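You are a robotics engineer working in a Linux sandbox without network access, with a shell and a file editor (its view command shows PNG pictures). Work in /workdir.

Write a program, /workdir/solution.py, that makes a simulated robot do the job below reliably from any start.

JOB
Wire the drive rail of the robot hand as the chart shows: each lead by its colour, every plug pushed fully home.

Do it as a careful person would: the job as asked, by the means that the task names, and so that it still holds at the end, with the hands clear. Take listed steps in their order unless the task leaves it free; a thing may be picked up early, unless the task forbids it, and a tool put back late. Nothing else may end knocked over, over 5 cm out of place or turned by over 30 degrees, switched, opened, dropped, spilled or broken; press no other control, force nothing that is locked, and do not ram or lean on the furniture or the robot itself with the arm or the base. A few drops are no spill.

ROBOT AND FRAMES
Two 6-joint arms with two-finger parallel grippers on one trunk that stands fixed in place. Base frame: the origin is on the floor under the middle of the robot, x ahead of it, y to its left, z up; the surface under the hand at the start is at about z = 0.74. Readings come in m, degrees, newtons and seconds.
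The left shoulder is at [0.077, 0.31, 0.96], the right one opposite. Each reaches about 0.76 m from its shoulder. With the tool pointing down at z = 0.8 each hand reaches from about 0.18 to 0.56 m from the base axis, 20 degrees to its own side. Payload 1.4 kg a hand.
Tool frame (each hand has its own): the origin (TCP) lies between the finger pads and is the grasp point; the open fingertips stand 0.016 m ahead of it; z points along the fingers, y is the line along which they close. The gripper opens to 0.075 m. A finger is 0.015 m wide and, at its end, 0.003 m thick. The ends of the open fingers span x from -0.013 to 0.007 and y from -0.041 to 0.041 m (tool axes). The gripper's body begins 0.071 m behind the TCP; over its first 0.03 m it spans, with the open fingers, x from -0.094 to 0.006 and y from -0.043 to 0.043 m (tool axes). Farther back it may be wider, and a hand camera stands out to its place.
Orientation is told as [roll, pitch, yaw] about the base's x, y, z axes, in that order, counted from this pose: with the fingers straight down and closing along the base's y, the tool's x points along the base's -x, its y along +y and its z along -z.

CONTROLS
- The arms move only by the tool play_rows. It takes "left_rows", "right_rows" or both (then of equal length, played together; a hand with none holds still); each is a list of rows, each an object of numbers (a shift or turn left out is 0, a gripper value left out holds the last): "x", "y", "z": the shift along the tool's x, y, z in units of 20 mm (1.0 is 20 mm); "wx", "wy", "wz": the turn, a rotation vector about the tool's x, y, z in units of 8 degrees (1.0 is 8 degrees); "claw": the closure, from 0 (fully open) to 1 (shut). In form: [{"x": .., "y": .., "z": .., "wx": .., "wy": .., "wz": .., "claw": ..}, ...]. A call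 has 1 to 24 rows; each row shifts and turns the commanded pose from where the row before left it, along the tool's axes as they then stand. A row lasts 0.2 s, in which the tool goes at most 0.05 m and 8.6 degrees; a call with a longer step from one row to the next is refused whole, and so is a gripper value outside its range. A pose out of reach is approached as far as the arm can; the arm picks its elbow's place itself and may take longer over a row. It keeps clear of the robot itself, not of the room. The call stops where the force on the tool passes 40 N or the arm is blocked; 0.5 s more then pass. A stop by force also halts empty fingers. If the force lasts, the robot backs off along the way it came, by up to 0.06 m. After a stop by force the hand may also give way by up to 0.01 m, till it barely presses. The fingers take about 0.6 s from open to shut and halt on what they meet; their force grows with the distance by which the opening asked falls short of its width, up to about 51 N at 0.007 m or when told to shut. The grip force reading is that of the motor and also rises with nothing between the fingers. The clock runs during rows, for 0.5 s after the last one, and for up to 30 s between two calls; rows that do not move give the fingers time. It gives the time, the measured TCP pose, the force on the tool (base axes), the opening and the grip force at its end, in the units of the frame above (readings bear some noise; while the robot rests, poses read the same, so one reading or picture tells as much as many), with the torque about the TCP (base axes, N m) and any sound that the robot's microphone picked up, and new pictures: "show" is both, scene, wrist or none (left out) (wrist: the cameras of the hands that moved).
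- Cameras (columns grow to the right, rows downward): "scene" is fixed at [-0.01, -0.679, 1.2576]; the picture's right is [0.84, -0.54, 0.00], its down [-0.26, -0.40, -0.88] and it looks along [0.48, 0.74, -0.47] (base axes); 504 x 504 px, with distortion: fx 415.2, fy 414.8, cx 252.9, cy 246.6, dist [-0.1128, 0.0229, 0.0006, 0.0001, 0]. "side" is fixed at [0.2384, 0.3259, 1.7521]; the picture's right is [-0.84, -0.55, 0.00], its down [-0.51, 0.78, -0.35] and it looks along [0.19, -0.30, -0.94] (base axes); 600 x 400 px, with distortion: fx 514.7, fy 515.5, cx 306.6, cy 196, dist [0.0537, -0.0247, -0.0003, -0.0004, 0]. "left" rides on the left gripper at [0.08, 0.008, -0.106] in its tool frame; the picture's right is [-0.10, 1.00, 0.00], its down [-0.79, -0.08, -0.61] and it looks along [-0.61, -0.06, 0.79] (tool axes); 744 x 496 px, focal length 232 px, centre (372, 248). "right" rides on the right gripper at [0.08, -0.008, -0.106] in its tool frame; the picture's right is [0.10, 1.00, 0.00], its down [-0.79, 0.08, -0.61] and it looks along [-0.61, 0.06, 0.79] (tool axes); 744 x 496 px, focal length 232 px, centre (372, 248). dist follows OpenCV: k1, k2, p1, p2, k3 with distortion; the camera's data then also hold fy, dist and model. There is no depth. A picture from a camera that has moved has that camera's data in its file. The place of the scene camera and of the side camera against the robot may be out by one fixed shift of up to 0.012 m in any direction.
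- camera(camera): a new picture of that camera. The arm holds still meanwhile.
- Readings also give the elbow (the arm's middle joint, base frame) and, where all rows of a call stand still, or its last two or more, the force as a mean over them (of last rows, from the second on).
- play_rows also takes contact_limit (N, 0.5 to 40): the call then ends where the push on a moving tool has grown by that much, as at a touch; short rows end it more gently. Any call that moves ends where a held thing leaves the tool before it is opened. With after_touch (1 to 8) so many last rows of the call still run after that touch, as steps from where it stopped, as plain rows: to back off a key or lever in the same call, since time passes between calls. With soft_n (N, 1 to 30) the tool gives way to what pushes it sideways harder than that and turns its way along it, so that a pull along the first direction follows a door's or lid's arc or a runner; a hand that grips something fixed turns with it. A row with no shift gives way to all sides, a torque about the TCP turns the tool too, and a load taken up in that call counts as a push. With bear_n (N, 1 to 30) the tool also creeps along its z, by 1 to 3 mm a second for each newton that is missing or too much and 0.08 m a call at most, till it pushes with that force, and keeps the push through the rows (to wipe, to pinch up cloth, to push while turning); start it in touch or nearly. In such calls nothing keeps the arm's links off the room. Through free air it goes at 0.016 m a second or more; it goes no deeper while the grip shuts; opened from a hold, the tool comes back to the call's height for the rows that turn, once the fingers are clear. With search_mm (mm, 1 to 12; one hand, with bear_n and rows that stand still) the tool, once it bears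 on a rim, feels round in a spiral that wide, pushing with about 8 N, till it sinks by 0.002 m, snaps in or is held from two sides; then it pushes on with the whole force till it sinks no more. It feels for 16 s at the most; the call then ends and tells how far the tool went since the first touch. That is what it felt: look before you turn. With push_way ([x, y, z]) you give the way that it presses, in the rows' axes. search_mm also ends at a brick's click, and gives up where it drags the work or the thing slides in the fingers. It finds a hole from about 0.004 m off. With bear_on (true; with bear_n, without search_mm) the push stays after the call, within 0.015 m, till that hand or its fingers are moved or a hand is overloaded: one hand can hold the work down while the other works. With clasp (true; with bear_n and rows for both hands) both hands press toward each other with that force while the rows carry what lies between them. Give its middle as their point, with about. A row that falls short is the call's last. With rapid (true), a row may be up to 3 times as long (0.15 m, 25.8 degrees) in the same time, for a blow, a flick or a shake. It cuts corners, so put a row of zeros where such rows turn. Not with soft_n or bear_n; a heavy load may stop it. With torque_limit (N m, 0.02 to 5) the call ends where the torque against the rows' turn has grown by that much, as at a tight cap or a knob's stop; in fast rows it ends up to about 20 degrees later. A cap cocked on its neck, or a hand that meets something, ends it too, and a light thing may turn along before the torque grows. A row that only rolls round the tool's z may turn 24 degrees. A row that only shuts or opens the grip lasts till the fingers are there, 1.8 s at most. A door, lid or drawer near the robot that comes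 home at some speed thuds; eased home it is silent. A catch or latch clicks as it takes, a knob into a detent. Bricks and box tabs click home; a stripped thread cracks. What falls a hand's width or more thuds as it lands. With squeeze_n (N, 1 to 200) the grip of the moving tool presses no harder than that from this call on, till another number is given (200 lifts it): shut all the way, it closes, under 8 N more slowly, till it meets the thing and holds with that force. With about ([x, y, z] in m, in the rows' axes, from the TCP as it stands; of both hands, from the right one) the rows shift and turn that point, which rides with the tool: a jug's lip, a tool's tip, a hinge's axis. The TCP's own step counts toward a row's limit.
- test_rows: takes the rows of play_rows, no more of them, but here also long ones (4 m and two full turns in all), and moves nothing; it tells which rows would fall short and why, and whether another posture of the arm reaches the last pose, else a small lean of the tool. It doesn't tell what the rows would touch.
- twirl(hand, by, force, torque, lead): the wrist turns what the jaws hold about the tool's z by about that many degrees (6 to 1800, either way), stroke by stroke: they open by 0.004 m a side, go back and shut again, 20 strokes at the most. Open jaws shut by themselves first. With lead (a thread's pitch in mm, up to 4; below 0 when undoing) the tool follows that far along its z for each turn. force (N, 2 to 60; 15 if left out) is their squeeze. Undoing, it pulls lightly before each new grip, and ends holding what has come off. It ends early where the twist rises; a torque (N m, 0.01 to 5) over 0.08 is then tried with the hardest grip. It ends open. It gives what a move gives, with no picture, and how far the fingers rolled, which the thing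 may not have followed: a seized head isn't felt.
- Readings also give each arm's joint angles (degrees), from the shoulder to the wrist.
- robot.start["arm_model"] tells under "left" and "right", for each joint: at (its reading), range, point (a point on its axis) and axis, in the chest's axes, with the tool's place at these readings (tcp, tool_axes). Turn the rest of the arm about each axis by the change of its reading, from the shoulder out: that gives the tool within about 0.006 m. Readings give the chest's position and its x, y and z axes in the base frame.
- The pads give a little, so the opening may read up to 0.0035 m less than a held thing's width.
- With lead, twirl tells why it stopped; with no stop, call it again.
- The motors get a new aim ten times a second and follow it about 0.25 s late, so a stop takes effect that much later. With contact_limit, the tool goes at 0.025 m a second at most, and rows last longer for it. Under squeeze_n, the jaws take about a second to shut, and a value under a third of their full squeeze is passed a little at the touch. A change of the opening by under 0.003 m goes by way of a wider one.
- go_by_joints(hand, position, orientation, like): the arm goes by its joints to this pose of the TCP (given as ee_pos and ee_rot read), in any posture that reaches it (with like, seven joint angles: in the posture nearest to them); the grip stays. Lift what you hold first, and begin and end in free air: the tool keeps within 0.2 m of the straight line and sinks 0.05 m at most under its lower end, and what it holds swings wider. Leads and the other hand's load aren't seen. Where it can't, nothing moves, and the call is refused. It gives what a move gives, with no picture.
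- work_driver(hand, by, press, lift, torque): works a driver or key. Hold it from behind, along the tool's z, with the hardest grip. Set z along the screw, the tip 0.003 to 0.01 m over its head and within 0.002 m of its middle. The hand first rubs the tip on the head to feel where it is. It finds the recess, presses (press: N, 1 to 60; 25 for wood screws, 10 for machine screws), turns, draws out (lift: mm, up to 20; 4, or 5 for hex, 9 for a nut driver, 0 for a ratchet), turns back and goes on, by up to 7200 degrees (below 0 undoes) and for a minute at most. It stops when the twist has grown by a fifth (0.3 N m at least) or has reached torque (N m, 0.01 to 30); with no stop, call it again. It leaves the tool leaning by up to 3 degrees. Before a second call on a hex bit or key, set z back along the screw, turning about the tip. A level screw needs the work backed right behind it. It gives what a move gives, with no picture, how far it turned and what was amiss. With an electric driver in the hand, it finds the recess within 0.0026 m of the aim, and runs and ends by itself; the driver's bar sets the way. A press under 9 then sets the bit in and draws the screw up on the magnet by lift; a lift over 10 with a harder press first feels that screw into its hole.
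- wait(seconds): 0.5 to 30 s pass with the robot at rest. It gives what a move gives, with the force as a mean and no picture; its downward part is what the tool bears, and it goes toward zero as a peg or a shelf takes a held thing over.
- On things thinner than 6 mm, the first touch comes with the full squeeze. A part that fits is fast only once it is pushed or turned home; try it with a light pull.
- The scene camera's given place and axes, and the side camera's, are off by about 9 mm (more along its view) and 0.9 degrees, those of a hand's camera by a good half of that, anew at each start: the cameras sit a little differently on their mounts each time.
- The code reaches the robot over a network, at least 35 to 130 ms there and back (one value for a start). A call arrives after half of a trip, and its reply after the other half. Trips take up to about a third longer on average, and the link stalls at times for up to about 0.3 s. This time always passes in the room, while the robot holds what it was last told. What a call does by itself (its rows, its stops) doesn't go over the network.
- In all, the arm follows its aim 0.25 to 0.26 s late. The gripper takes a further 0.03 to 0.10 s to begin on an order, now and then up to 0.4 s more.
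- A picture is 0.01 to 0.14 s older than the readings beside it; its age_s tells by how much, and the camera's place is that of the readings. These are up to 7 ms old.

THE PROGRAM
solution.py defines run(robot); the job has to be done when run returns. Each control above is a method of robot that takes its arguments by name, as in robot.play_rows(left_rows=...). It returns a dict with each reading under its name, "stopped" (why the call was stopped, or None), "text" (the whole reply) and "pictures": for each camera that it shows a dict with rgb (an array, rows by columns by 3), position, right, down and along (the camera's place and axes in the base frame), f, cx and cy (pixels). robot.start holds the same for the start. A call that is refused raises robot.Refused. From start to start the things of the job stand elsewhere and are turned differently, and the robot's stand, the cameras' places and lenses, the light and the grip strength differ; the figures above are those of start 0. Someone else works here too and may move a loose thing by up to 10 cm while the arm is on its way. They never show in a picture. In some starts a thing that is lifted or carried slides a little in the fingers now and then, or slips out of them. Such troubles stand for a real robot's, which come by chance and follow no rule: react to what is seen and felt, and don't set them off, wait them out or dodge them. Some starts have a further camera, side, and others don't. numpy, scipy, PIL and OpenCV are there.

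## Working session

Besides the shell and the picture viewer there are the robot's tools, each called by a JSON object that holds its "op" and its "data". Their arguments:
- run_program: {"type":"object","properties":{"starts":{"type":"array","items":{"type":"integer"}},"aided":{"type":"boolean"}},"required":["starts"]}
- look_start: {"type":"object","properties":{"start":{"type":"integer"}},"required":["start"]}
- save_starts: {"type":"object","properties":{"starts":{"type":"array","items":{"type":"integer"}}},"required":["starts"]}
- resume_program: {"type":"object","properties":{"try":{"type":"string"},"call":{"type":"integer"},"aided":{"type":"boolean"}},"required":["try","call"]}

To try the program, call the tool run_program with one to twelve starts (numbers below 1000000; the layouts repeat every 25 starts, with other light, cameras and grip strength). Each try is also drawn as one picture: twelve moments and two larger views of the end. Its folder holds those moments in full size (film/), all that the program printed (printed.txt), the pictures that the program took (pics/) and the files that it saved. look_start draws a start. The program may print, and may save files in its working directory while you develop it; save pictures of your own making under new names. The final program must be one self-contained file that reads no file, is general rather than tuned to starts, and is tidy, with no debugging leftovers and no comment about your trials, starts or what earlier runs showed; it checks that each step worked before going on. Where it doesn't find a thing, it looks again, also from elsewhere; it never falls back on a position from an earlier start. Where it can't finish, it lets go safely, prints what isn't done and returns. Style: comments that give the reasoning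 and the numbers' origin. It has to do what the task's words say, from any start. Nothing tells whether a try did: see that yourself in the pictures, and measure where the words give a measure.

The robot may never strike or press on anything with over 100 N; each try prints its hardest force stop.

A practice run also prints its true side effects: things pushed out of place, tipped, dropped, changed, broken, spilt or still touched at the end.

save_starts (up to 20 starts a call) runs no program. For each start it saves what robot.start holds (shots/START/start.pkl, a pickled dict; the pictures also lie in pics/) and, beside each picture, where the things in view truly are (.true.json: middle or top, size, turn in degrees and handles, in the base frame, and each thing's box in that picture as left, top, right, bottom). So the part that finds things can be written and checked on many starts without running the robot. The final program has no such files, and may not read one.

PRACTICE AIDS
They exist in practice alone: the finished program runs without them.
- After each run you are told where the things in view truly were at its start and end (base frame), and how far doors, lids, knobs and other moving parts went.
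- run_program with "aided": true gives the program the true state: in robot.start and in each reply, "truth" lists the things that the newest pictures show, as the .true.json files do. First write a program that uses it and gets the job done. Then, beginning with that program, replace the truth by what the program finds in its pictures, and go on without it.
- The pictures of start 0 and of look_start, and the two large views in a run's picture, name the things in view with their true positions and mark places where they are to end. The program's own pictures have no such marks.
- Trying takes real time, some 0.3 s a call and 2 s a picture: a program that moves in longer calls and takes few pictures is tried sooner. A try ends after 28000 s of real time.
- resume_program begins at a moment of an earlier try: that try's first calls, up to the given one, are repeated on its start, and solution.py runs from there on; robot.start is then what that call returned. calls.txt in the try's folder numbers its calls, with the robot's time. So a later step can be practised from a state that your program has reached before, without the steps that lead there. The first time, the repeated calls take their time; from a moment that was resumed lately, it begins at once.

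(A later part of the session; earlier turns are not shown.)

```bash
cd /workdir && ls && wc -l src/*.py dbg.py && cat build.sh
```

```text
a5.py
a6.py
a7.py
all5.pkl
ba0.pkl
ba1.pkl
build.sh
dbg.py
exp1.py
exp2.py
exp3.py
exp4.py
exp5.py
exp6.py
exp7.py
exp8.py
exp9.py
explib.py
lib.py
m1.py
m10.py
m11.py
m12.py
m13.py
m14.py
m15.py
m16.py
m17.py
m18.py
m19.py
m2.py
m20.py
m21.py
m22.py
m23.py
m24.py
m25.py
m26.py
m27.py
m28.py
m29.py
m3.py
m30.py
m31.py
m32.py
m33.py
m4.py
m5.py
m6.py
m7.py
m8.py
m9.py
maps.py
masks0.pkl
ms.py
ortho.npy
pics
plugs0.pkl
poses5.pkl
pr.sh
rl.py
runs
sheet.py
shots
sight_12_0.pkl
sight_12_4.pkl
sol_v2.py
sol_v3.py
sol_v4.py
solution.py
src
start0
state9.pkl
tl.py
tr.sh
truth_stats.py
undef.py
up.py
v
    8 src/a_head.py
   73 src/b_geom.py
  192 src/c_rail.py
  180 src/d_plug.py
  105 src/e_cord.py
  273 src/f_hand.py
  629 src/g_job.py
   75 dbg.py
 1535 total
#!/bin/bash
# build.sh [extra files]: library parts -> lib.py; with extra files -> solution.py
cd /workdir; cat src/*.py > lib.py
if [ $# -gt 0 ]; then cat lib.py "$@" > solution.py; fi
```

```bash
cd /workdir && cat src/a_head.py src/b_geom.py src/f_hand.py
```

```text
"""Wires the drive rail: seven leads, fourteen plugs, as the chart beside it shows."""
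import cv2
import numpy as np
from scipy.spatial.transform import Rotation

TABLE_Z = 740
# Hue, half the width of its range, and saturation of each lead, with the table taken as white.
HUES = {"red": (0, 20, 0.72), "yellow": (44, 16, 0.82), "green": (128, 32, 0.54), "blue": (224, 18, 0.68)}

# ---------------------------------------------------------------- poses and pictures

class Pose:
    """A rigid placement: the columns of R are its axes, t is its origin."""

    def __init__(self, R=None, t=(0, 0, 0)):
        self.R = np.eye(3) if R is None else np.array(R, float)
        self.t = np.array(t, float)

    def __mul__(self, other):
        return Pose(self.R @ other.R, self(other.t))

    def __call__(self, points):
        return np.asarray(points, float) @ self.R.T + self.t

    def inv(self):
        return Pose(self.R.T, -self.t @ self.R)

    def moved(self, shift=(0, 0, 0), turn=(0, 0, 0)):
        """Shifted, and turned about its own origin (degrees), both in the parent's axes."""
        return Pose(rot(turn) @ self.R, self.t + shift)


def rot(vector):
    return cv2.Rodrigues(np.radians(np.asarray(vector, float)))[0]


def turn_of(R):
    return np.degrees(Rotation.from_matrix(R).as_rotvec())


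def norm(v):
    return np.linalg.norm(v, axis=-1)


def sample(image, uv, border=0):
    uv = np.asarray(uv, np.float32)
    return cv2.remap(image, uv[..., 0], uv[..., 1], cv2.INTER_LINEAR, borderValue=border)


class View:
    """One picture of a hand camera. read is its pose as told, pose the true one in the rail's frame."""

    def __init__(self, picture, white=(1, 1, 1)):
        self.white = white  #D
        self.rgb = picture["rgb"] / np.float32(white)
        self.grey = cv2.cvtColor(self.rgb, cv2.COLOR_RGB2GRAY)
        self.f = picture["f"]
        self.centre = np.array([picture["cx"], picture["cy"]]) - 0.5    # pixel middles are whole numbers
        axes = np.array([picture["right"], picture["down"], picture["along"]]).T
        self.read = Pose(Rotation.from_matrix(axes).as_matrix(), 1000 * np.array(picture["position"]))
        self.pose, self.agree = None, 0     # agree: how many patches of the rail's print confirm the pose
        self.tints = {}

    def project(self, points, pose=None):
        pose = pose or self.pose
        local = (np.asarray(points, float) - pose.t) @ pose.R
        return self.f * local[..., :2] / np.maximum(local[..., 2:], 1) + self.centre

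    def inside(self, uv, margin=2):
        return ((uv >= margin) & (uv < np.array(self.grey.shape[::-1]) - 1 - margin)).all(-1)

    def tint(self, colour):
        """How much of this lead's colour each pixel has, 0 to 1. Shade changes neither hue nor saturation."""
        if not self.tints:
            hue, saturation, value = cv2.split(cv2.cvtColor(cv2.GaussianBlur(self.rgb, (0, 0), 0.6),
                                                            cv2.COLOR_RGB2HSV))
            saturation *= value / np.maximum(value, 35)     # in the dark, noise passes for colour
            for name, (middle, half, full) in HUES.items():
                near = np.clip((half - abs((hue - middle + 180) % 360 - 180)) / 6 + 0.5, 0, 1)
                self.tints[name] = near * np.clip((saturation - 0.08) / (full - 0.08), 0, 1)
        return self.tints[colour]

# ---------------------------------------------------------------- the hands

FINGERS_DOWN = np.diag([-1.0, 1.0, -1.0])
OPENING = 75
PLACED = 8          # so many patches of the print, of 55 in all, fix a camera to about a millimetre
STIFFNESS = np.array([4400, 10000, 8000, 340, 340, 340])    # N mm a degree, from pressing on a module
# The outline of a finger's end (tool x, outward from its pad, tool z), from the front slope round to the back.
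FINGER_END = np.array([(-16.7, 0, 4), (-4.4, 0, 16), (6, 0, 16), (6, 2.7, 16), (5.6, 5.2, 4)])


def tool_axes(pitch, yaw=0):
    """The tool's axes with the fingers leaning ahead by pitch degrees."""
    return rot((0, 0, yaw)) @ rot((0, -pitch, 0)) @ FINGERS_DOWN


def gripper_parts(opening):
    """Convex pieces of the hand, each as its corners in the tool's frame. The fingers are wedges."""
    cuts = [(16, -5, 2.7), (4, -16.7, 5.2), (-10, -30, 10), (-30, -48, 18), (-62, -76, 27)]    # z, front, thickness
    parts = [[(x, side * (opening / 2 + y), z) for z, front, thick in pair for x in (6, front) for y in (0, thick)]
             for side in (1, -1) for pair in zip(cuts, cuts[1:])]
    parts.append([(x, y, z) for x in (6, -94) for y in (-48, 48) for z in (-62, -130)])
    return np.array(parts, float)


def gripper_points(opening):
    """A grid of points that fills these pieces."""
    steps = np.linspace([1, 0], [0, 1], 7)
    return np.einsum("ai,bj,ck,pijkd->pabcd", steps, steps, steps,
                     gripper_parts(opening).reshape(-1, 2, 2, 2, 3)).reshape(-1, 3)


def bent(joints, angles):
    """How the hand moves when the joints turn by these further degrees."""
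    pose = Pose()
    for (point, axis), angle in zip(joints, angles):
        turn = rot(axis * angle)
        pose = pose * Pose(turn, point - turn @ point)
    return pose


class Hand:
    """One arm. Its readings are off by constant joint offsets, which the pictures of the rail reveal."""

    def __init__(self, robot, side):
        self.robot, self.side = robot, side
        self.model = {key: np.array(value) for key, value in robot.start["arm_model"][side].items()}
        self.used = self.model["axis"].any(1)       # the list has a seventh joint that never turns
        self.chain = list(zip(1000 * self.model["point"][self.used], self.model["axis"][self.used]))
        self.chest = 1000 * np.array(robot.start["chest position"])
        self.take(robot.start)
        self.aim = self.read        # the commanded pose, in the base frame
        self.mount = self.read.inv() * View(robot.start["pictures"][side]).read    # camera in the tool, as told
        self.lens = self.mount      # the same as seen from the fingertips
        self.errors = np.zeros(12)  # six joint offsets, the mount's shift and turn
        self.base = Pose()          # the base frame in the rail's frame
        self.rest = np.zeros(6)     # what the last picture showed beyond these errors
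        self.sightings = []         # joints, told and true camera pose of each good picture of the rail
        self.white = (1, 1, 1)

    def take(self, reply):
        self.reply = reply
        turn = Rotation.from_euler("xyz", reply[self.side + "_ee_rot"], degrees=True).as_matrix()
        self.read = Pose(turn @ FINGERS_DOWN, 1000 * np.array(reply[self.side + "_ee_pos"]))
        self.width = 1000 * reply[self.side + "_grip_width"]
        self.force = np.array(reply[self.side + "_ft_force"])
        self.angles = np.array(reply[self.side + "_joint angles"])[self.used]
        self.joints = self.kinematics(self.angles)[1]

    def kinematics(self, angles):
        """The tool's pose at these joint angles, and for each joint a point on its axis and that axis."""
        link, joints = Pose(t=self.chest), []
        for (point, axis), angle in zip(self.chain, angles - self.model["at"][self.used]):
            joints.append((link(point), link.R @ axis))
            link = link * bent([(point, axis)], [angle])
        return link * Pose(self.model["tool_axes"].T, 1000 * self.model["tcp"]), joints

    def reaches(self, goal):
        """Whether the arm gets to goal with all joints 5 degrees from their stops.

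        The elbow has to stay bent by 45 degrees: a straighter arm is slow to come to rest.
        """
        aim, angles = self.aim_for(goal), self.angles
        for _ in range(40):
            tool, joints = self.kinematics(angles)
            miss = np.r_[aim.t - tool.t, 4 * turn_of(aim.R @ tool.R.T)]
            if norm(miss) < 1:
                low, high = self.model["range"][self.used].T
                return angles[2] > 45 and ((angles > low + 5) & (angles < high - 5)).all()
            slope = np.array([np.r_[np.radians(np.cross(axis, tool.t - point)), 4 * axis] for point, axis in joints])
            angles = angles + np.clip(np.linalg.solve(slope @ slope.T + 0.05 * np.eye(6), slope @ miss), -12, 12)
        return False

    def clears_robot(self, goals):
        """Whether the arm keeps clear of the robot itself at these poses, and 8 mm nearer to the trunk."""
        aim = self.aim
        rows = self.rows([self.aim_for(goal.moved((x, 0, 0))) for goal in goals for x in (0, -8)], count=1)
        self.aim = aim
        return "fall short" not in self.robot.test_rows(**{self.side + "_rows": rows})["text"]

    def camera_by_joints(self, read, joints, base, errors):
        return base * bent(joints, errors[:6]) * read * Pose(rot(errors[9:]), errors[6:9])

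    @property
    def pose(self):
        """The true TCP in the rail's frame."""
        camera = self.camera_by_joints(self.read * self.mount, self.joints, self.base, self.errors)
        return camera.moved(self.rest[:3], self.rest[3:]) * self.lens.inv()

    def look(self):
        """A picture, placed by the rail's print where that shows, else by the joints.

        The soft arm may swing on after its motors rest, so a picture that the print doesn't confirm is retaken.
        """
        for again, reaches in enumerate(((7, 2), (9, 6, 2))):
            if again:
                self.take(self.robot.wait(seconds=1.5))
            view = View(self.robot.camera(camera=self.side)["pictures"][self.side], self.white)
            self.read = view.read * self.mount.inv()
            guess = self.camera_by_joints(view.read, self.joints, self.base, self.errors)
            view.pose, view.agree = follow_rail(view, guess, (2, 0.4), reaches)
            LOOKS.append((again, view.agree, view.pose.t - guess.t, turn_of(view.pose.R @ guess.R.T), self.angles, view.pose.t))  #D
            if view.agree >= PLACED and norm(view.pose.t - guess.t) < 3.5:
                break
        if view.agree >= PLACED:
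            self.rest = np.r_[view.pose.t - guess.t, turn_of(view.pose.R @ guess.R.T)]
            if view.agree >= 20:
                self.sightings.append((self.joints, view.read, view.pose))
        else:
            view.pose = guess.moved(self.rest[:3], self.rest[3:])
        view.fingers = np.zeros_like(view.grey)
        for part in gripper_parts(self.width):
            paint_hull(view.fingers, view.project(part, self.lens)[:, ::-1])
        return view

    def find_fingers(self, views):
        """Places the camera against the open fingers: they are dark in all views, the ground behind is not."""
        view = views[0]
        grey = np.max([v.grey for v in views], 0)
        points, normals = [], []
        for side in (1, -1):
            corners = FINGER_END * [1, side, 1] + [0, side * OPENING / 2, 0]
            for a, b, count in zip(corners, corners[1:], (10, 10, 4, 16)):
                step = np.diff(view.project([a, b], self.mount), axis=0)[0]
                points += [a + (b - a) * (k + 0.5) / count for k in range(count)]
                normals += [side * step[::-1] * [1, -1] / norm(step)] * count
        points, normals = np.array(points), np.array(normals)
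        ground = np.median(sample(grey, view.project(points[None], self.mount) + 20 * normals))
        grey = cv2.GaussianBlur(np.minimum(grey, ground), (0, 0), 0.7)
        shift = np.zeros(3)
        for step, count, gap in ((1, 13, 1.5), (0.25, 6, 1), (0.08, 4, 1)):
            shifts = shift + step * np.mgrid[(slice(-count, count + 1),) * 3].reshape(3, -1).T
            uv = view.project(points - shifts[:, None], self.mount)
            shift = shifts[(sample(grey, uv + gap * normals) - sample(grey, uv - gap * normals)).mean(1).argmax()]
        self.lens = self.mount.moved(shift)

    def aim_for(self, goal, push=None):
        """The command that brings the true TCP to goal; with push (a point and newtons), also presses there."""
        here = self.pose
        aim = self.read.moved((goal.t - here.t) @ self.base.R, turn_of(goal.R @ here.R.T) @ self.base.R)
        if push is None:
            return aim
        point, force = self.read(here.inv()(push[0])), np.asarray(push[1]) @ self.base.R
        torques = np.array([axis @ np.cross(point - on_axis, force) for on_axis, axis in self.joints])
        return bent(self.joints, torques / STIFFNESS) * aim

    def rows(self, aims, step=25, turn=7, count=None):
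        """Rows from the present command through aims, at most step mm and turn degrees each."""
        rows = []
        for aim in aims:
            shift, spin = aim.t - self.aim.t, turn_of(aim.R @ self.aim.R.T)
            n = count or int(max(1, np.ceil(norm(shift) / step), np.ceil(norm(spin) / turn)))
            for _ in range(n):
                rows.append(dict(zip(("x", "y", "z", "wx", "wy", "wz"),
                                     map(float, np.r_[shift @ self.aim.R / 20, spin @ self.aim.R / 8] / n))))
                self.aim = self.aim.moved(shift / n, spin / n)
        return rows

    def play(self, rows):
        """Plays rows, 24 a call. Gives False if they were stopped or fell short."""
        for first in range(0, len(rows), 24):
            self.take(self.robot.play_rows(**{self.side + "_rows": rows[first:first + 24]}))
            if self.reply["stopped"] or "out of reach" in self.reply["text"]:
                self.aim = self.read        # the robot has then set its command to where the hand is
                return False
        return True

    def move(self, *path, step=25, opening=None, settle=0):
        """Takes the true TCP along path; settle adds so many rows of rest."""
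        rows = self.rows([self.aim_for(goal) for goal in path], step)
        if opening is not None:
            rows[0]["claw"] = 1 - opening / OPENING
        return self.play(rows + [{}] * settle)

    def grip(self, opening):
        self.play([{"claw": 1 - opening / OPENING}])


def calibrate(hands):
    """Fits the base's place and each arm's errors to the pictures of the rail and of the fingers."""
    def parts(x):
        return Pose(rot((0, 0, x[3])), x[:3]), x[4:].reshape(-1, 12)

    # Sizes of the errors: the task names up to 6 degrees at the hand with only some mm, so most of it
    # is in the wrist, and 5 mm and half a degree for the mount.
    usual = np.tile([1, 1, 1, 3, 3, 3, 4, 4, 4, 0.5, 0.5, 0.5], len(hands))

    def misses(x):
        base, all_errors = parts(x)
        out = [x[4:] / usual, [(x[2] + TABLE_Z) / 5]]
        for hand, errors in zip(hands, all_errors):
            for joints, read, seen in hand.sightings[:8] + hand.sightings[8:][-24:]:
                pose = hand.camera_by_joints(read, joints, base, errors)
                out += [(pose.t - seen.t) / 0.7, turn_of(pose.R @ seen.R.T) / 0.15]
            if hand.lens is not hand.mount:
                mount = hand.mount * Pose(rot(errors[9:]), errors[6:9])
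                out.append((mount.inv()((0, 0, 10)) - hand.lens.inv()((0, 0, 10))) / 0.6)
        return np.concatenate(out)

    x = np.r_[hands[0].base.t, turn_of(hands[0].base.R)[2], *(hand.errors for hand in hands)]
    for _ in range(3):
        miss = misses(x)
        slope = np.array([(misses(x + step) - miss) / 0.01 for step in 0.01 * np.eye(len(x))]).T
        x -= np.linalg.lstsq(slope, miss, rcond=None)[0]
    base, all_errors = parts(x)
    for hand, errors in zip(hands, all_errors):
        hand.base, hand.errors, hand.rest = base, errors, np.zeros(6)


def table_white(view):
    """The table's colour before the rail, scaled to a mean of one."""
    x, y = np.mgrid[-20:-200:-4, 0:-700:-4]
    uv = view.project(np.stack([x, y, 0 * x], -1))
    colour = np.median(sample(view.rgb, uv)[view.inside(uv) & (uv[..., 1] < 200)], 0)
    return colour / colour.mean()


def find_bearings(robot):
    """Finds the rail and calibrates both arms on it. Gives the hands, or None if the rail isn't found."""
    hands = [Hand(robot, "left"), Hand(robot, "right")]
    views = {hand: [View(robot.start["pictures"][hand.side])] for hand in hands}
    # In the base frame: x, the left hand's y, z, lean and yaw. The right hand keeps 400 mm beside it.
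    for x, y, z, pitch, yaw in ((400, 220, 890, 35, 0), (400, 340, 860, 30, 0), (310, 380, 920, 8, 0),
                                (330, 300, 900, 15, -35), (310, 220, 930, 8, 0), (330, 140, 900, 15, 35),
                                (310, 70, 920, 8, 0), (400, 100, 860, 30, 0)):
        aims = [Pose(tool_axes(pitch, yaw), (x, y - 400 * k, z)) for k in range(2)]
        count = max(6, *(int(norm(aim.t - hand.aim.t) / 40) + 1 for hand, aim in zip(hands, aims)))
        rows = {hand.side + "_rows": hand.rows([aim], count=count) + [{"claw": 0}] * 4
                for hand, aim in zip(hands, aims)}
        reply = robot.play_rows(**rows, show="wrist")
        for hand in hands:
            hand.take(reply)
            if reply["stopped"] or f"{hand.side} hand out of reach" in reply["text"]:
                hand.aim = hand.read
            view = View(reply["pictures"][hand.side])
            guess = hand.camera_by_joints(view.read, hand.joints, hand.base, hand.errors)
            view.pose, view.agree = follow_rail(view, guess, (8, 2), (9, 6, 2))
            if view.agree < 15 and not yaw:
                view.pose, view.agree = search_rail(view)
            say(f"cal {hand.side} {view.agree}", extra_text(hand))  #D
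            if view.agree >= 15:
                view.pose, view.agree = follow_rail(view, view.pose, (20, 4), (2,))
                hand.sightings.append((hand.joints, view.read, view.pose))
            views[hand].append(view)
        if any(hand.sightings for hand in hands):
            calibrate(hands)
    if min(len(hand.sightings) for hand in hands) < 2:
        return None
    for hand in hands:
        hand.white = table_white(max((v for v in views[hand] if v.agree >= 15), key=lambda v: v.pose.t[2]))
        hand.find_fingers(views[hand])
    calibrate(hands)
    return hands
```

```bash
cd /workdir && cat src/c_rail.py src/d_plug.py src/e_cord.py
```

```text
# ---------------------------------------------------------------- the rail

SOCKET_Z = 40.5
FACE_Z = (6, 82)
DRIVE_SOCKETS = [("IN", -20, 9.7), ("OUT", 20, 21.3)]
# Name, middle, width, paint, title (middle, width, height), sockets (label, offset, the label's width).
MODULES = [
    ("24 V SUPPLY", 0, 68, (165, 165, 165), (0.4, 60.0, 7.0), [("OUT", 0, 21.3)]),
    ("STOP BOX", 78, 58, (220, 170, 20), (78.0, 50.5, 7.0), [("OUT", 0, 21.3)]),
    ("TOUCH AMP", 151, 58, (45, 85, 160), (150.6, 50.3, 6.2), [("OUT", 0, 21.3)]),
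    ("HAND CONTROLLER", 273, 156, (90, 92, 95), (273.0, 133.2, 9.3),
     [("POWER", -57, 30.3), ("STOP", -19, 27.0), ("TOUCH", 19, 29.8), ("BUS", 57, 21.0)]),
    ("DRIVE 1", 407, 80, (50, 50, 50), (407.0, 61.3, 11.2), DRIVE_SOCKETS),
    ("DRIVE 2", 501, 80, (50, 50, 50), (501.3, 61.6, 11.2), DRIVE_SOCKETS),
    ("DRIVE 3", 595, 80, (50, 50, 50), (595.3, 60.3, 11.2), DRIVE_SOCKETS),
    ("DRIVE 4", 689, 80, (50, 50, 50), (689.8, 63.2, 11.2), DRIVE_SOCKETS),
]
PAINTED = {"yellow": ["STOP BOX"], "blue": ["TOUCH AMP"]}      # modules in a lead's colour
TITLE_Z, LABEL_Z, LABEL_HEIGHT, RULE_Z = 71.35, 57.6, 7.0, 61.5
FACE_SCALE = 2          # pixels a millimetre in the drawing of the front
FACE_CORNER = (-60, 100)


def socket_pose(u):
    """The pose of a plug that is fully home in the socket u mm along the rail."""
    return Pose(t=(0, -u, SOCKET_Z))


def module_corners(name):
    middle, width = next(module[1:3] for module in MODULES if module[0] == name)
    return np.array([(x, side * width / 2 - middle, z) for x in (0, 50) for side in (1, -1) for z in FACE_Z])


def face_points(scale):
    """The points of the front's plane that the pixels of its drawing stand for."""
    u, z = np.meshgrid(FACE_CORNER[0] + np.arange(int(820 * scale)) / scale,
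                       FACE_CORNER[1] - np.arange(int(110 * scale)) / scale)
    return np.stack([0 * u, -u, z], -1)


def draw_front():
    """Draws the rail's front; gives the picture and the patches (u, z, half width, half height) to follow."""
    fine = 8
    paint = np.full((110 * fine, 820 * fine, 3), 130, np.uint8)

    def px(u, z):
        return round((u - FACE_CORNER[0]) * fine), round((FACE_CORNER[1] - z) * fine)

    def box(u, z, width, height, colour):
        cv2.rectangle(paint, px(u - width / 2, z + height / 2), px(u + width / 2, z - height / 2), colour, -1)

    def write(text, u, z, width, height, colour):
        # OpenCV's stroke letters, spaced like the bold sans-serif print (steps and margins in 1/100 em).
        steps = {" ": 28, "I": 28, "L": 61, "T": 61, "M": 83, "O": 78, "W": 94, **dict.fromkeys("EPSVXY", 67),
                 **dict.fromkeys("1234", 56)}
        ends = np.cumsum([0] + [steps.get(c, 72) for c in text])
        margins = np.array([1 if c in "ATVWXY4" else 4 if c in "COS123" else 7 for c in text])
        spans = np.c_[ends[:-1] + margins, ends[1:] - margins].astype(float)
        spans = u - width / 2 + width * (spans - spans[0, 0]) / (spans[-1, 1] - spans[0, 0])
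        pen = 0.18 * height
        for letter, (a, b) in zip(text, spans):
            if letter == " ":
                continue
            glyph = cv2.putText(np.zeros((80, 80), np.uint8), letter, (10, 60), cv2.FONT_HERSHEY_SIMPLEX, 2, 255)
            rows, cols = np.nonzero(glyph)
            across = (cols - cols.mean()) / max(np.ptp(cols), 1)
            across = across - (across.min() + across.max()) / 2
            up = 0.5 - (rows - rows.min()) / np.ptp(rows)
            for p, q in zip(across, up):
                cv2.circle(paint, px((a + b) / 2 + p * (b - a - pen), z + q * (height - pen)),
                           round(pen * fine / 2), colour, -1)

    patches = []
    for name, middle, width, colour, (title_u, title_width, title_height), sockets in MODULES:
        ink = (40, 40, 40) if colour[0] > 150 else (220, 220, 220)
        box(middle, np.mean(FACE_Z), width, np.ptp(FACE_Z), colour)
        box(middle, RULE_Z, width - 5, 0.5, ink)
        write(name, title_u, TITLE_Z, title_width, title_height, ink)
        parts = round(title_width / 22)
        patches += [(middle + title_width * ((k + 0.5) / parts - 0.5), TITLE_Z, title_width / parts / 2 + 1, 7.5)
                    for k in range(parts)]
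        for label, offset, label_width in sockets:
            u = middle + offset
            write(label, u, LABEL_Z, label_width, LABEL_HEIGHT, ink)
            if label == "BUS" or name.startswith("DRIVE"):
                box(u, SOCKET_Z, 17.6, 14.0, (200, 200, 200))
                box(u, SOCKET_Z, 13.2, 9.4, (35, 35, 35))
            else:
                barrel = label == "POWER" or "SUPPLY" in name
                for radius, shade in ((6.0, 0.7 * np.mean(colour)), (5.3, 215), (3.4 if barrel else 2.3, 35)):
                    cv2.circle(paint, px(u, SOCKET_Z), round(radius * fine), (shade,) * 3, -1)
            patches += [(u, SOCKET_Z, 12, 10), (u, LABEL_Z, label_width / 2 + 2.5, 6.5)]
    step = fine // FACE_SCALE
    return cv2.GaussianBlur(paint.astype(np.float32), (0, 0), 0.55 * fine)[::step, ::step], np.array(patches)


FRONT, PATCHES = draw_front()
FRONT_GREY = cv2.cvtColor(FRONT, cv2.COLOR_RGB2GRAY)
FRONT_POINTS = face_points(FACE_SCALE)


def peak(score):
    """Column and row of a score map's highest point, between pixels; None if it lies on the rim."""
    row, col = np.unravel_index(score.argmax(), score.shape)
    if not (0 < row < score.shape[0] - 1 and 0 < col < score.shape[1] - 1):
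        return None

    def vertex(a, b, c):
        return 0.5 * (a - c) / min(a - 2 * b + c, -1e-9)

    return np.array([col + vertex(*score[row, col - 1:col + 2]), row + vertex(*score[row - 1:row + 2, col])])


def match_patches(view, pose, reach, least):
    """Looks for each patch of the front within reach mm; gives their points, pixels and match scores."""
    uv = view.project(FRONT_POINTS, pose)
    flat, seen = sample(view.grey, uv), view.inside(uv)
    reach = int(reach * FACE_SCALE)
    points, pixels, scores = [], [], []
    for u, z, half_u, half_z in PATCHES:
        col, row = round((u - FACE_CORNER[0]) * FACE_SCALE), round((FACE_CORNER[1] - z) * FACE_SCALE)
        w, h = int(half_u * FACE_SCALE), int(half_z * FACE_SCALE)
        if not seen[row - h:row + h + 1:h, col - w:col + w + 1:w].all():
            continue
        score = cv2.matchTemplate(flat[row - h - reach:row + h + reach + 1, col - w - reach:col + w + reach + 1],
                                  FRONT_GREY[row - h:row + h + 1, col - w:col + w + 1], cv2.TM_CCOEFF_NORMED)
        best = peak(score)
        if best is not None and score.max() > least:
            shift = (best - reach) / FACE_SCALE
            points.append(FRONT_POINTS[row, col])
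            pixels.append(view.project(FRONT_POINTS[row, col] - [0, shift[0], shift[1]], pose))
            scores.append(score.max())
    return np.array(points), np.array(pixels), np.array(scores)


def fit_camera(view, guess, points, pixels, spread):
    """The camera pose that maps points to pixels; spread (mm, degrees) is the trust in the guess."""
    weight = 1 / np.repeat(spread, 3)
    x = np.zeros(6)

    def misses(x):
        return (view.project(points, guess.moved(x[:3], x[3:])) - pixels).ravel()

    for scale in (3, 2, 1, 0.5, 0.3, 0.3):      # pixels; a shrinking scale sheds patches that are half hidden
        miss = misses(x)
        slope = np.array([(misses(x + step) - miss) / 0.01 for step in 0.01 * np.eye(6)]).T
        trust = np.repeat(1 / (1 + (norm(miss.reshape(-1, 2)) / scale) ** 2), 2) / 0.3 ** 2
        x -= np.linalg.solve(slope.T * trust @ slope + np.diag(weight ** 2),
                             slope.T @ (trust * miss) + weight ** 2 * x)
    return guess.moved(x[:3], x[3:]), int((norm(misses(x).reshape(-1, 2)) < 1).sum())


def follow_rail(view, guess, spread, reaches=(7, 2)):
    """Refines a camera pose on the rail's print. Gives the pose and the number of patches that agree."""
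    pose, agree = guess, 0
    for reach in reaches:
        points, pixels, _ = match_patches(view, pose, reach, 0.6)
        if len(points) < 5:
            return guess, 0
        pose, agree = fit_camera(view, guess, points, pixels, spread)
    return pose, agree


def search_rail(view):
    """Finds the rail with no earlier knowledge but that it stands level, ahead of the camera.

    Pieces of the front are sought at many distances and angles; the best finds are grown into whole fits.
    """
    cell = 2    # mm a pixel

    def detail(grey):
        grey = np.log(grey + 15)
        return cv2.GaussianBlur(grey, (0, 0), 0.8) - cv2.GaussianBlur(grey, (0, 0), 3)

    small = detail(FRONT_GREY[::cell * FACE_SCALE, ::cell * FACE_SCALE])
    pieces = [(a, small[(FACE_CORNER[1] - 78) // cell:(FACE_CORNER[1] - 28) // cell,
                        (a - FACE_CORNER[0]) // cell:(b - FACE_CORNER[0]) // cell])
              for a, b in ((-30, 176), (200, 346), (372, 536), (560, 724))]
    u, z = np.meshgrid(np.arange(-700, 700, cell), np.arange(130, -30, -cell))
    plane = np.stack([0 * u, -u, z], -1)
    found = [[] for _ in pieces]
    for distance in 150 * 1.04 ** np.arange(28):
        for yaw in (-15, -10, -5, 0, 5, 10, 15):
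            pose = Pose(rot((0, 0, yaw)) @ view.read.R, (-distance, 0, view.read.t[2] - TABLE_Z))
            flat = detail(sample(view.grey, view.project(plane, pose), float(view.grey.mean())))
            for finds, (start, piece) in zip(found, pieces):
                score = cv2.matchTemplate(flat + 0.01 * np.float32(u % 4), piece, cv2.TM_CCOEFF_NORMED)
                row, col = np.unravel_index(score.argmax(), score.shape)
                finds.append((score.max(), pose.moved((0, u[row, col] - start, 78 - z[row, col]))))
    guesses = [pose for finds in found for _, pose in sorted(finds, key=lambda f: -f[0])[:3]]
    return max((follow_rail(view, pose, (20, 4), (6, 6, 6, 6, 2)) for pose in guesses), key=lambda f: f[1])

# ---------------------------------------------------------------- plugs

# A plug's frame: the origin is the middle of its body's front, x points along the nose, z up.
BODY, BOOT, AXIS_Z, CORD = 26, 10, 7, 1.9      # lengths, the axis' height when it lies, the cord's radius
NOSE = {"red": 10, "yellow": 14, "blue": 14, "green": 13}
WIDTH = {"red": 13.5, "yellow": 13.5, "blue": 13.5, "green": 15.7}
GRIP_READS = {"red": 12.3, "yellow": 12.3, "blue": 12.3, "green": 15.0}     # less, as the pads give
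ON_SIDE_READS = 13.3        # a bus plug gripped across its height of 14 mm


def ring(x, radius):
    angle = np.linspace(0, 2 * np.pi, 24, endpoint=False)
    return np.c_[np.full(24, x), radius * np.cos(angle), radius * np.sin(angle)]


def body_points(colour):
    """Points whose hull is the body: a rounded 26 x 15.7 x 14 box for the bus, else a rounded cylinder."""
    arc = np.radians([0, 45, 90])
    if colour != "green":
        return np.vstack([ring(x, WIDTH[colour] / 2) for x in (0, -BODY)])
    corner = np.array([(np.cos(a) * np.cos(b), np.sin(a) * np.cos(b), np.sin(b)) for a in arc for b in arc])
    corner = np.array([BODY / 2, WIDTH[colour] / 2, AXIS_Z]) - 1.8 + 1.8 * corner
    return np.vstack([corner * signs for signs in np.mgrid[-1:2:2, -1:2:2, -1:2:2].reshape(3, -1).T]) - [BODY / 2, 0, 0]


def nose_points(colour):
    return np.vstack([ring(x, 6 if colour == "green" else 2.5) for x in (0, NOSE[colour])])


BODIES = {colour: body_points(colour) for colour in HUES}
BOOT_POINTS = np.vstack([ring(-BODY, 3.8), ring(-BODY - BOOT, 2.5)])
STUB_POINTS = np.vstack([ring(-BODY - BOOT, CORD), ring(-BODY - BOOT - 8, CORD)])   # the cord leaves it straight
MAP_CORNER, MAP_SIZE = np.array([-380, -930]), (420, 1160)      # the table before the rail and beside it


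def outline(view, colour, pose):
    """Points (in the plug's frame) along the plug's outline in this view, and the outward normals there."""
    parts = []
    for points in (BODIES[colour], BOOT_POINTS):
        uv = view.project(pose(points)).astype(np.float32)
        hull = cv2.convexHull(uv, returnPoints=False)[:, 0]
        hull = np.r_[hull, hull[0]]
        steps = np.diff(uv[hull], axis=0)
        run = np.r_[0, np.cumsum(norm(steps))]
        at = np.linspace(0, run[-1], int(np.clip(run[-1], 16, 130)), endpoint=False)
        side = np.searchsorted(run, at, "right") - 1
        on = np.transpose([np.interp(at, run, c) for c in points[hull].T])
        parts.append((on, steps[side, ::-1] * [1, -1] / norm(steps[side])[:, None], uv[hull]))
    points, normals = [], []
    for (on, normal, _), (_, _, other) in zip(parts, parts[::-1]):
        free = np.array([cv2.pointPolygonTest(other, tuple(p), True) < -1 for p in view.project(pose(on))])
        free &= on[:, 0] > 0.2 - BODY - BOOT        # the boot's end runs on into the cord
        points.append(on[free])
        normals.append(normal[free])
    return np.vstack(points), np.vstack(normals)


def colour_edges(view, colour, uv, normals, reach):
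    """Where the colour ends along each normal, within reach pixels; gives the places and which were found."""
    along = np.arange(-reach - 3, reach + 3.01, 0.5)
    line = uv[:, None] + along[:, None] * normals[:, None]
    total = np.cumsum(sample(view.tint(colour), line), 1)
    k = np.arange(6, len(along) - 6)
    drop = (total[:, k - 1] - total[:, k - 6] - total[:, k + 5] + total[:, k]) / 5
    best = k[(drop - 0.1 * (along[k] / reach) ** 2).argmax(1)]
    # Between pixels: the share of the inner colour in the mix, summed across the edge.
    cut = sample(view.rgb, line)[np.arange(len(uv))[:, None], best[:, None] + np.arange(-4, 5)]
    inner, outer = cut[:, :1], cut[:, -1:]
    share = np.clip(((cut - outer) * (inner - outer)).sum(2) / (norm(inner - outer) ** 2 + 1e-3), 0, 1)
    place = along[best] - 2.25 + 0.5 * share.sum(1)
    return uv + place[:, None] * normals, (drop.max(1) > 0.4) & view.inside(line).all(1)


def fit_plug(views, colour, guess, spread, reaches=(6, 4, 2.5, 1.5, 1.5)):
    """Fits the plug's outline. spread: the trust in the guess (3 x mm, 3 x degrees, in the plug's axes).

    Gives the pose and the share of the outline that lies on an edge of the colour.
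    """
    weight = 1 / np.array(spread, float)
    middle = Pose(t=(BODY / 2, 0, 0))       # turning about the body's middle keeps shifts and turns apart
    x, share = np.zeros(6), 0

    def placed(x):
        return guess * middle.inv() * Pose(rot(x[3:]), x[:3]) * middle

    for reach in reaches:
        marks, count = [], 0
        for view in views:
            points, normals = outline(view, colour, placed(x))
            edges, found = colour_edges(view, colour, view.project(placed(x)(points)), normals, reach)
            marks.append((view, points[found], normals[found], edges[found]))
            count += len(points)

        def misses(x):
            pose = placed(x)
            return np.concatenate([((v.project(pose(p)) - e) * n).sum(1) for v, p, n, e in marks])

        for _ in range(3):
            miss = misses(x)
            slope = np.array([(misses(x + step) - miss) / 0.01 for step in 0.01 * np.eye(6)]).T
            trust = 1 / (1 + (miss / (0.3 * reach)) ** 2) / 0.8 ** 2    # neighbouring points err alike
            x -= np.linalg.solve(slope.T * trust @ slope + np.diag(weight ** 2),
                                 slope.T @ (trust * miss) + weight ** 2 * x)
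        share = (abs(misses(x)) < 0.8).sum() / count
    return placed(x), share


def covered_share(view, colour, plug):
    """How much of the plug's body is hidden by leads of other colours."""
    body = np.zeros_like(view.grey)
    paint_hull(body, view.project(plug(BODIES[colour]))[:, ::-1])
    body = cv2.erode(body, np.ones((3, 3))) > 0
    return float(np.mean(np.max([view.tint(c)[body] for c in HUES if c != colour], 0) > 0.4)) if body.any() else 1


def lying(x, y, yaw):
    """The pose of a plug that lies flat with its body's middle at x, y."""
    return Pose(rot((0, 0, yaw)), (x, y, AXIS_Z)) * Pose(t=(BODY / 2, 0, 0))


def middle_of(plug):
    return plug((-BODY / 2, 0, 0))


def yaw_of(plug):
    return np.degrees(np.arctan2(plug.R[1, 0], plug.R[0, 0]))


def onto_plane(view, points, z):
    """Where these points show on the level plane at height z, seen from the camera."""
    eye = view.pose.t
    return (eye + (points - eye) * (z - eye[2]) / (points[..., 2:] - eye[2]))[..., :2]


def table_map(view, image, z, border=0):
    """The picture laid on the level plane at height z: row x and column y, in mm from MAP_CORNER."""
    x, y = np.mgrid[:MAP_SIZE[0], :MAP_SIZE[1]] + MAP_CORNER[:, None, None]
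    points = np.stack([x, y, np.full_like(x, z)], -1)
    sharp = abs((points - view.pose.t) @ view.pose.R[:, 2] - 245) < 225     # a cord is under 2 px wide beyond 470 mm
    return np.where(sharp, sample(image, view.project(points), border), border).astype(np.float32)


def paint_hull(canvas, cells, value=1.0):
    hull = cv2.convexHull(np.round(16 * cells[:, ::-1]).astype(np.int32))
    cv2.fillConvexPoly(canvas, hull, value, shift=4)


def find_plugs(view, colour):
    """The poses of all plugs of this colour that lie on the table in this view."""
    tint = np.minimum(1.4 * table_map(view, view.tint(colour), AXIS_Z), 1)
    tint[-MAP_CORNER[0] - 4:] = 0       # from there on it shows the modules' paint
    thick = cv2.filter2D(tint, -1, cv2.getStructuringElement(cv2.MORPH_ELLIPSE, (11, 11)) / 89)
    half, slack, found = 40, 14, []
    padded = np.pad(tint, half + slack)
    for _ in range(16):
        cell = np.array(np.unravel_index(cv2.GaussianBlur(thick, (0, 0), 3).argmax(), thick.shape))
        if thick[tuple(cell)] < 0.75:
            break
        window = padded[cell[0]:cell[0] + 2 * (half + slack) + 1, cell[1]:cell[1] + 2 * (half + slack) + 1]
        tries = []
        for yaw in range(0, 360, 10):
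            plug = lying(*(cell + MAP_CORNER), yaw)
            body, tail = np.zeros((2, 2 * half + 1, 2 * half + 1), np.float32)
            for canvas, points in ((body, BODIES[colour]), (tail, BOOT_POINTS), (tail, STUB_POINTS)):
                paint_hull(canvas, onto_plane(view, plug(points), AXIS_Z) - cell - MAP_CORNER + half)
            whole = np.maximum(body, tail)
            around = cv2.dilate(whole, np.ones((9, 9))) - whole
            tail = whole - body
            score = cv2.matchTemplate(window, body / body.sum() + 0.4 * tail / tail.sum() - 0.8 * around / around.sum(),
                                      cv2.TM_CCORR)
            tries.append((score.max(), *(cell + MAP_CORNER + np.unravel_index(score.argmax(), score.shape) - slack), yaw))
        score, *place = max(tries)
        plug, share = fit_plug([view], colour, lying(*place), (4, 4, 1.5, 6 if colour == "green" else 1, 3, 8), (4, 2.5, 1.5))
        cv2.circle(thick, tuple(map(int, cell[::-1])), 6, 0, -1)
        whole = view.inside(view.project(plug([(0, 0, 0), (-BODY - BOOT - 4, 0, 0)])), 5).all()
        if whole and score > 0.85 and share > 0.45 and all(norm(middle_of(plug) - middle_of(p)) > 10 for p in found):
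            found.append(plug)
            paint_hull(thick, onto_plane(view, plug(BODIES[colour]), AXIS_Z) - MAP_CORNER, 0)
    return found

# ---------------------------------------------------------------- cords

CORD_LENGTH = 265       # of a bus lead, from boot to boot


def cord_end(view, plug):
    """The map cell where the plug's cord begins, and the heading (radians) in which it leaves."""
    start, ahead = onto_plane(view, plug([(-BODY - BOOT, 0, 0), (-BODY - BOOT - 5, 0, 0)]), CORD)
    return start - MAP_CORNER, np.arctan2(*(ahead - start)[::-1])


def cord_costs(view, colour):
    """What a step of a cord costs at each map cell: nothing on the colour, little where it may be hidden."""
    tint = cv2.GaussianBlur(table_map(view, view.tint(colour), CORD), (0, 0), 1)
    cost = 4 * np.clip(1 - tint / 0.55, 0, 1) ** 2 + 0.3 * (1 - tint)
    cover = np.maximum(view.fingers, np.max([view.tint(c) for c in HUES if c != colour], 0))
    cover = cv2.dilate(table_map(view, cover, CORD, 1), np.ones((3, 3))) > 0.4
    cost[cover] = np.minimum(cost[cover], 1)
    for plug in view.plugs[colour]:     # a body has the colour too, but is no proof of a cord
        paint_hull(cost, onto_plane(view, plug(BODIES[colour]), CORD) - MAP_CORNER, 1.2)
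    return cost


def cord_ways(view, colour, plug, length, beam):
    """The likeliest ways of the plug's cord, 3 mm longer each time: their cells, last headings and costs.

    Bending costs too, so a cord is followed straight through a crossing.
    """
    cost = cord_costs(view, colour)
    start, heading = cord_end(view, plug)
    bends = np.radians([-24, -15, -8, -3, 0, 3, 8, 15, 24])
    offsets = np.mgrid[-2:3, -2:3].reshape(2, -1).T
    ways, heading, total = (start + offsets)[:, None], np.full(25, heading), 0.1 * norm(offsets) ** 2
    for _ in range(int(length / 3)):
        heading = (heading[:, None] + bends).ravel()
        place = np.repeat(ways[:, -1], len(bends), 0) + 3 * np.c_[np.cos(heading), np.sin(heading)]
        total = (total[:, None] + 8 * bends ** 2).ravel() + sample(cost, place[None, :, ::-1], 1)[0] - 0.2
        # Of ways that agree in place and heading only the cheapest goes on.
        order = np.argsort(total)
        key = np.round(place[order] / 1.5) @ [1e3, 1e6] + np.round(np.degrees(heading[order]) % 360 / 8)
        keep = order[np.sort(np.unique(key, return_index=True)[1])[:beam]]
        ways = np.concatenate([ways[keep // len(bends)], place[keep, None]], 1)
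        heading, total = heading[keep], total[keep]
        yield ways, heading, total


def cord_start(view, colour, plug):
    """Points along the first 105 mm of a lying plug's cord, 3 mm apart."""
    *_, (ways, _, _) = cord_ways(view, colour, plug, 105, 300)
    return np.c_[ways[0] + MAP_CORNER, np.full(len(ways[0]), CORD)]


def link_costs(view, plug, others):
    """How dear the best way of a bus cord's length is from this plug to each of the others."""
    # A raised plug shows farther from the camera than it stands, which lengthens its cord in the map.
    def gain(p):
        start, heading = cord_end(view, p)
        return 0.8 * (p((-BODY - BOOT, 0, 0))[:2] - MAP_CORNER - start) @ [np.cos(heading), np.sin(heading)]

    ends = [(*cord_end(view, other), CORD_LENGTH + gain(plug) + gain(other)) for other in others]
    best = np.full(len(others), np.inf)
    view.paths = {}  #D
    for ways, heading, total in cord_ways(view, "green", plug, 30 + max(end[2] for end in ends), 1500):
        for k, (end, out, length) in enumerate(ends):
            arrive = (total + (norm(ways[:, -1] - end) / 2.5) ** 2 + 8 * (1 + np.cos(heading - out))
                      + ((3 * ways.shape[1] - 3 - length) / 8) ** 2)
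            if arrive.min() < best[k]: view.paths[k] = (ways[arrive.argmin()], length)  #D
            best[k] = min(best[k], arrive.min())
    return best


class Surroundings:
    """What lies or hangs around one plug, as a view from above shows it."""

    def __init__(self, view, colour, plug):
        self.view, self.colour, self.plug = view, colour, plug
        self.cord = cord_start(view, colour, plug)

        def hulls(*bodies):
            canvas = np.zeros_like(view.grey)
            for points in bodies:
                paint_hull(canvas, view.project(points)[:, ::-1])
            return canvas

        own = hulls(plug(BODIES[colour]), plug(BOOT_POINTS))
        cv2.polylines(own, [np.round(view.project(self.cord)).astype(np.int32)], False, 1, 3)
        harmless = {c: hulls(*[module_corners(name) for name in PAINTED.get(c, ())]) for c in HUES}
        harmless[colour] += own
        self.clutter = hulls(*[p(nose_points(c)) for c in HUES for p in view.plugs[c] if p is not plug])
        for c in HUES:
            self.clutter[(view.tint(c) > 0.45) & (cv2.dilate(harmless[c], np.ones((5, 5))) == 0)] = 1

    def crowding(self, place, back, front, half, unseen=0):
        """The share of a box on the table (in the axes of place) in which something shows.

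        It is 26 mm high, as the cords of wired leads hang that high over the middle of the table.
        """
        box = np.mgrid[back:front:2, -half:half:15j, 2:27:8].reshape(3, -1).T
        uv = self.view.project(Pose(rot((0, 0, yaw_of(place))), place.t * [1, 1, 0])(box))[None]
        return float(np.maximum(sample(self.clutter, uv), unseen * sample(self.view.fingers, uv, 1)).mean())

    def at_grip(self, plug=None, margin=0, unseen=0):
        """Crowding over a plug's body and where the fingers come down beside it."""
        return self.crowding(plug or self.plug, -30 - margin, -2 + margin, WIDTH[self.colour] / 2 + 7 + margin, unseen)
```

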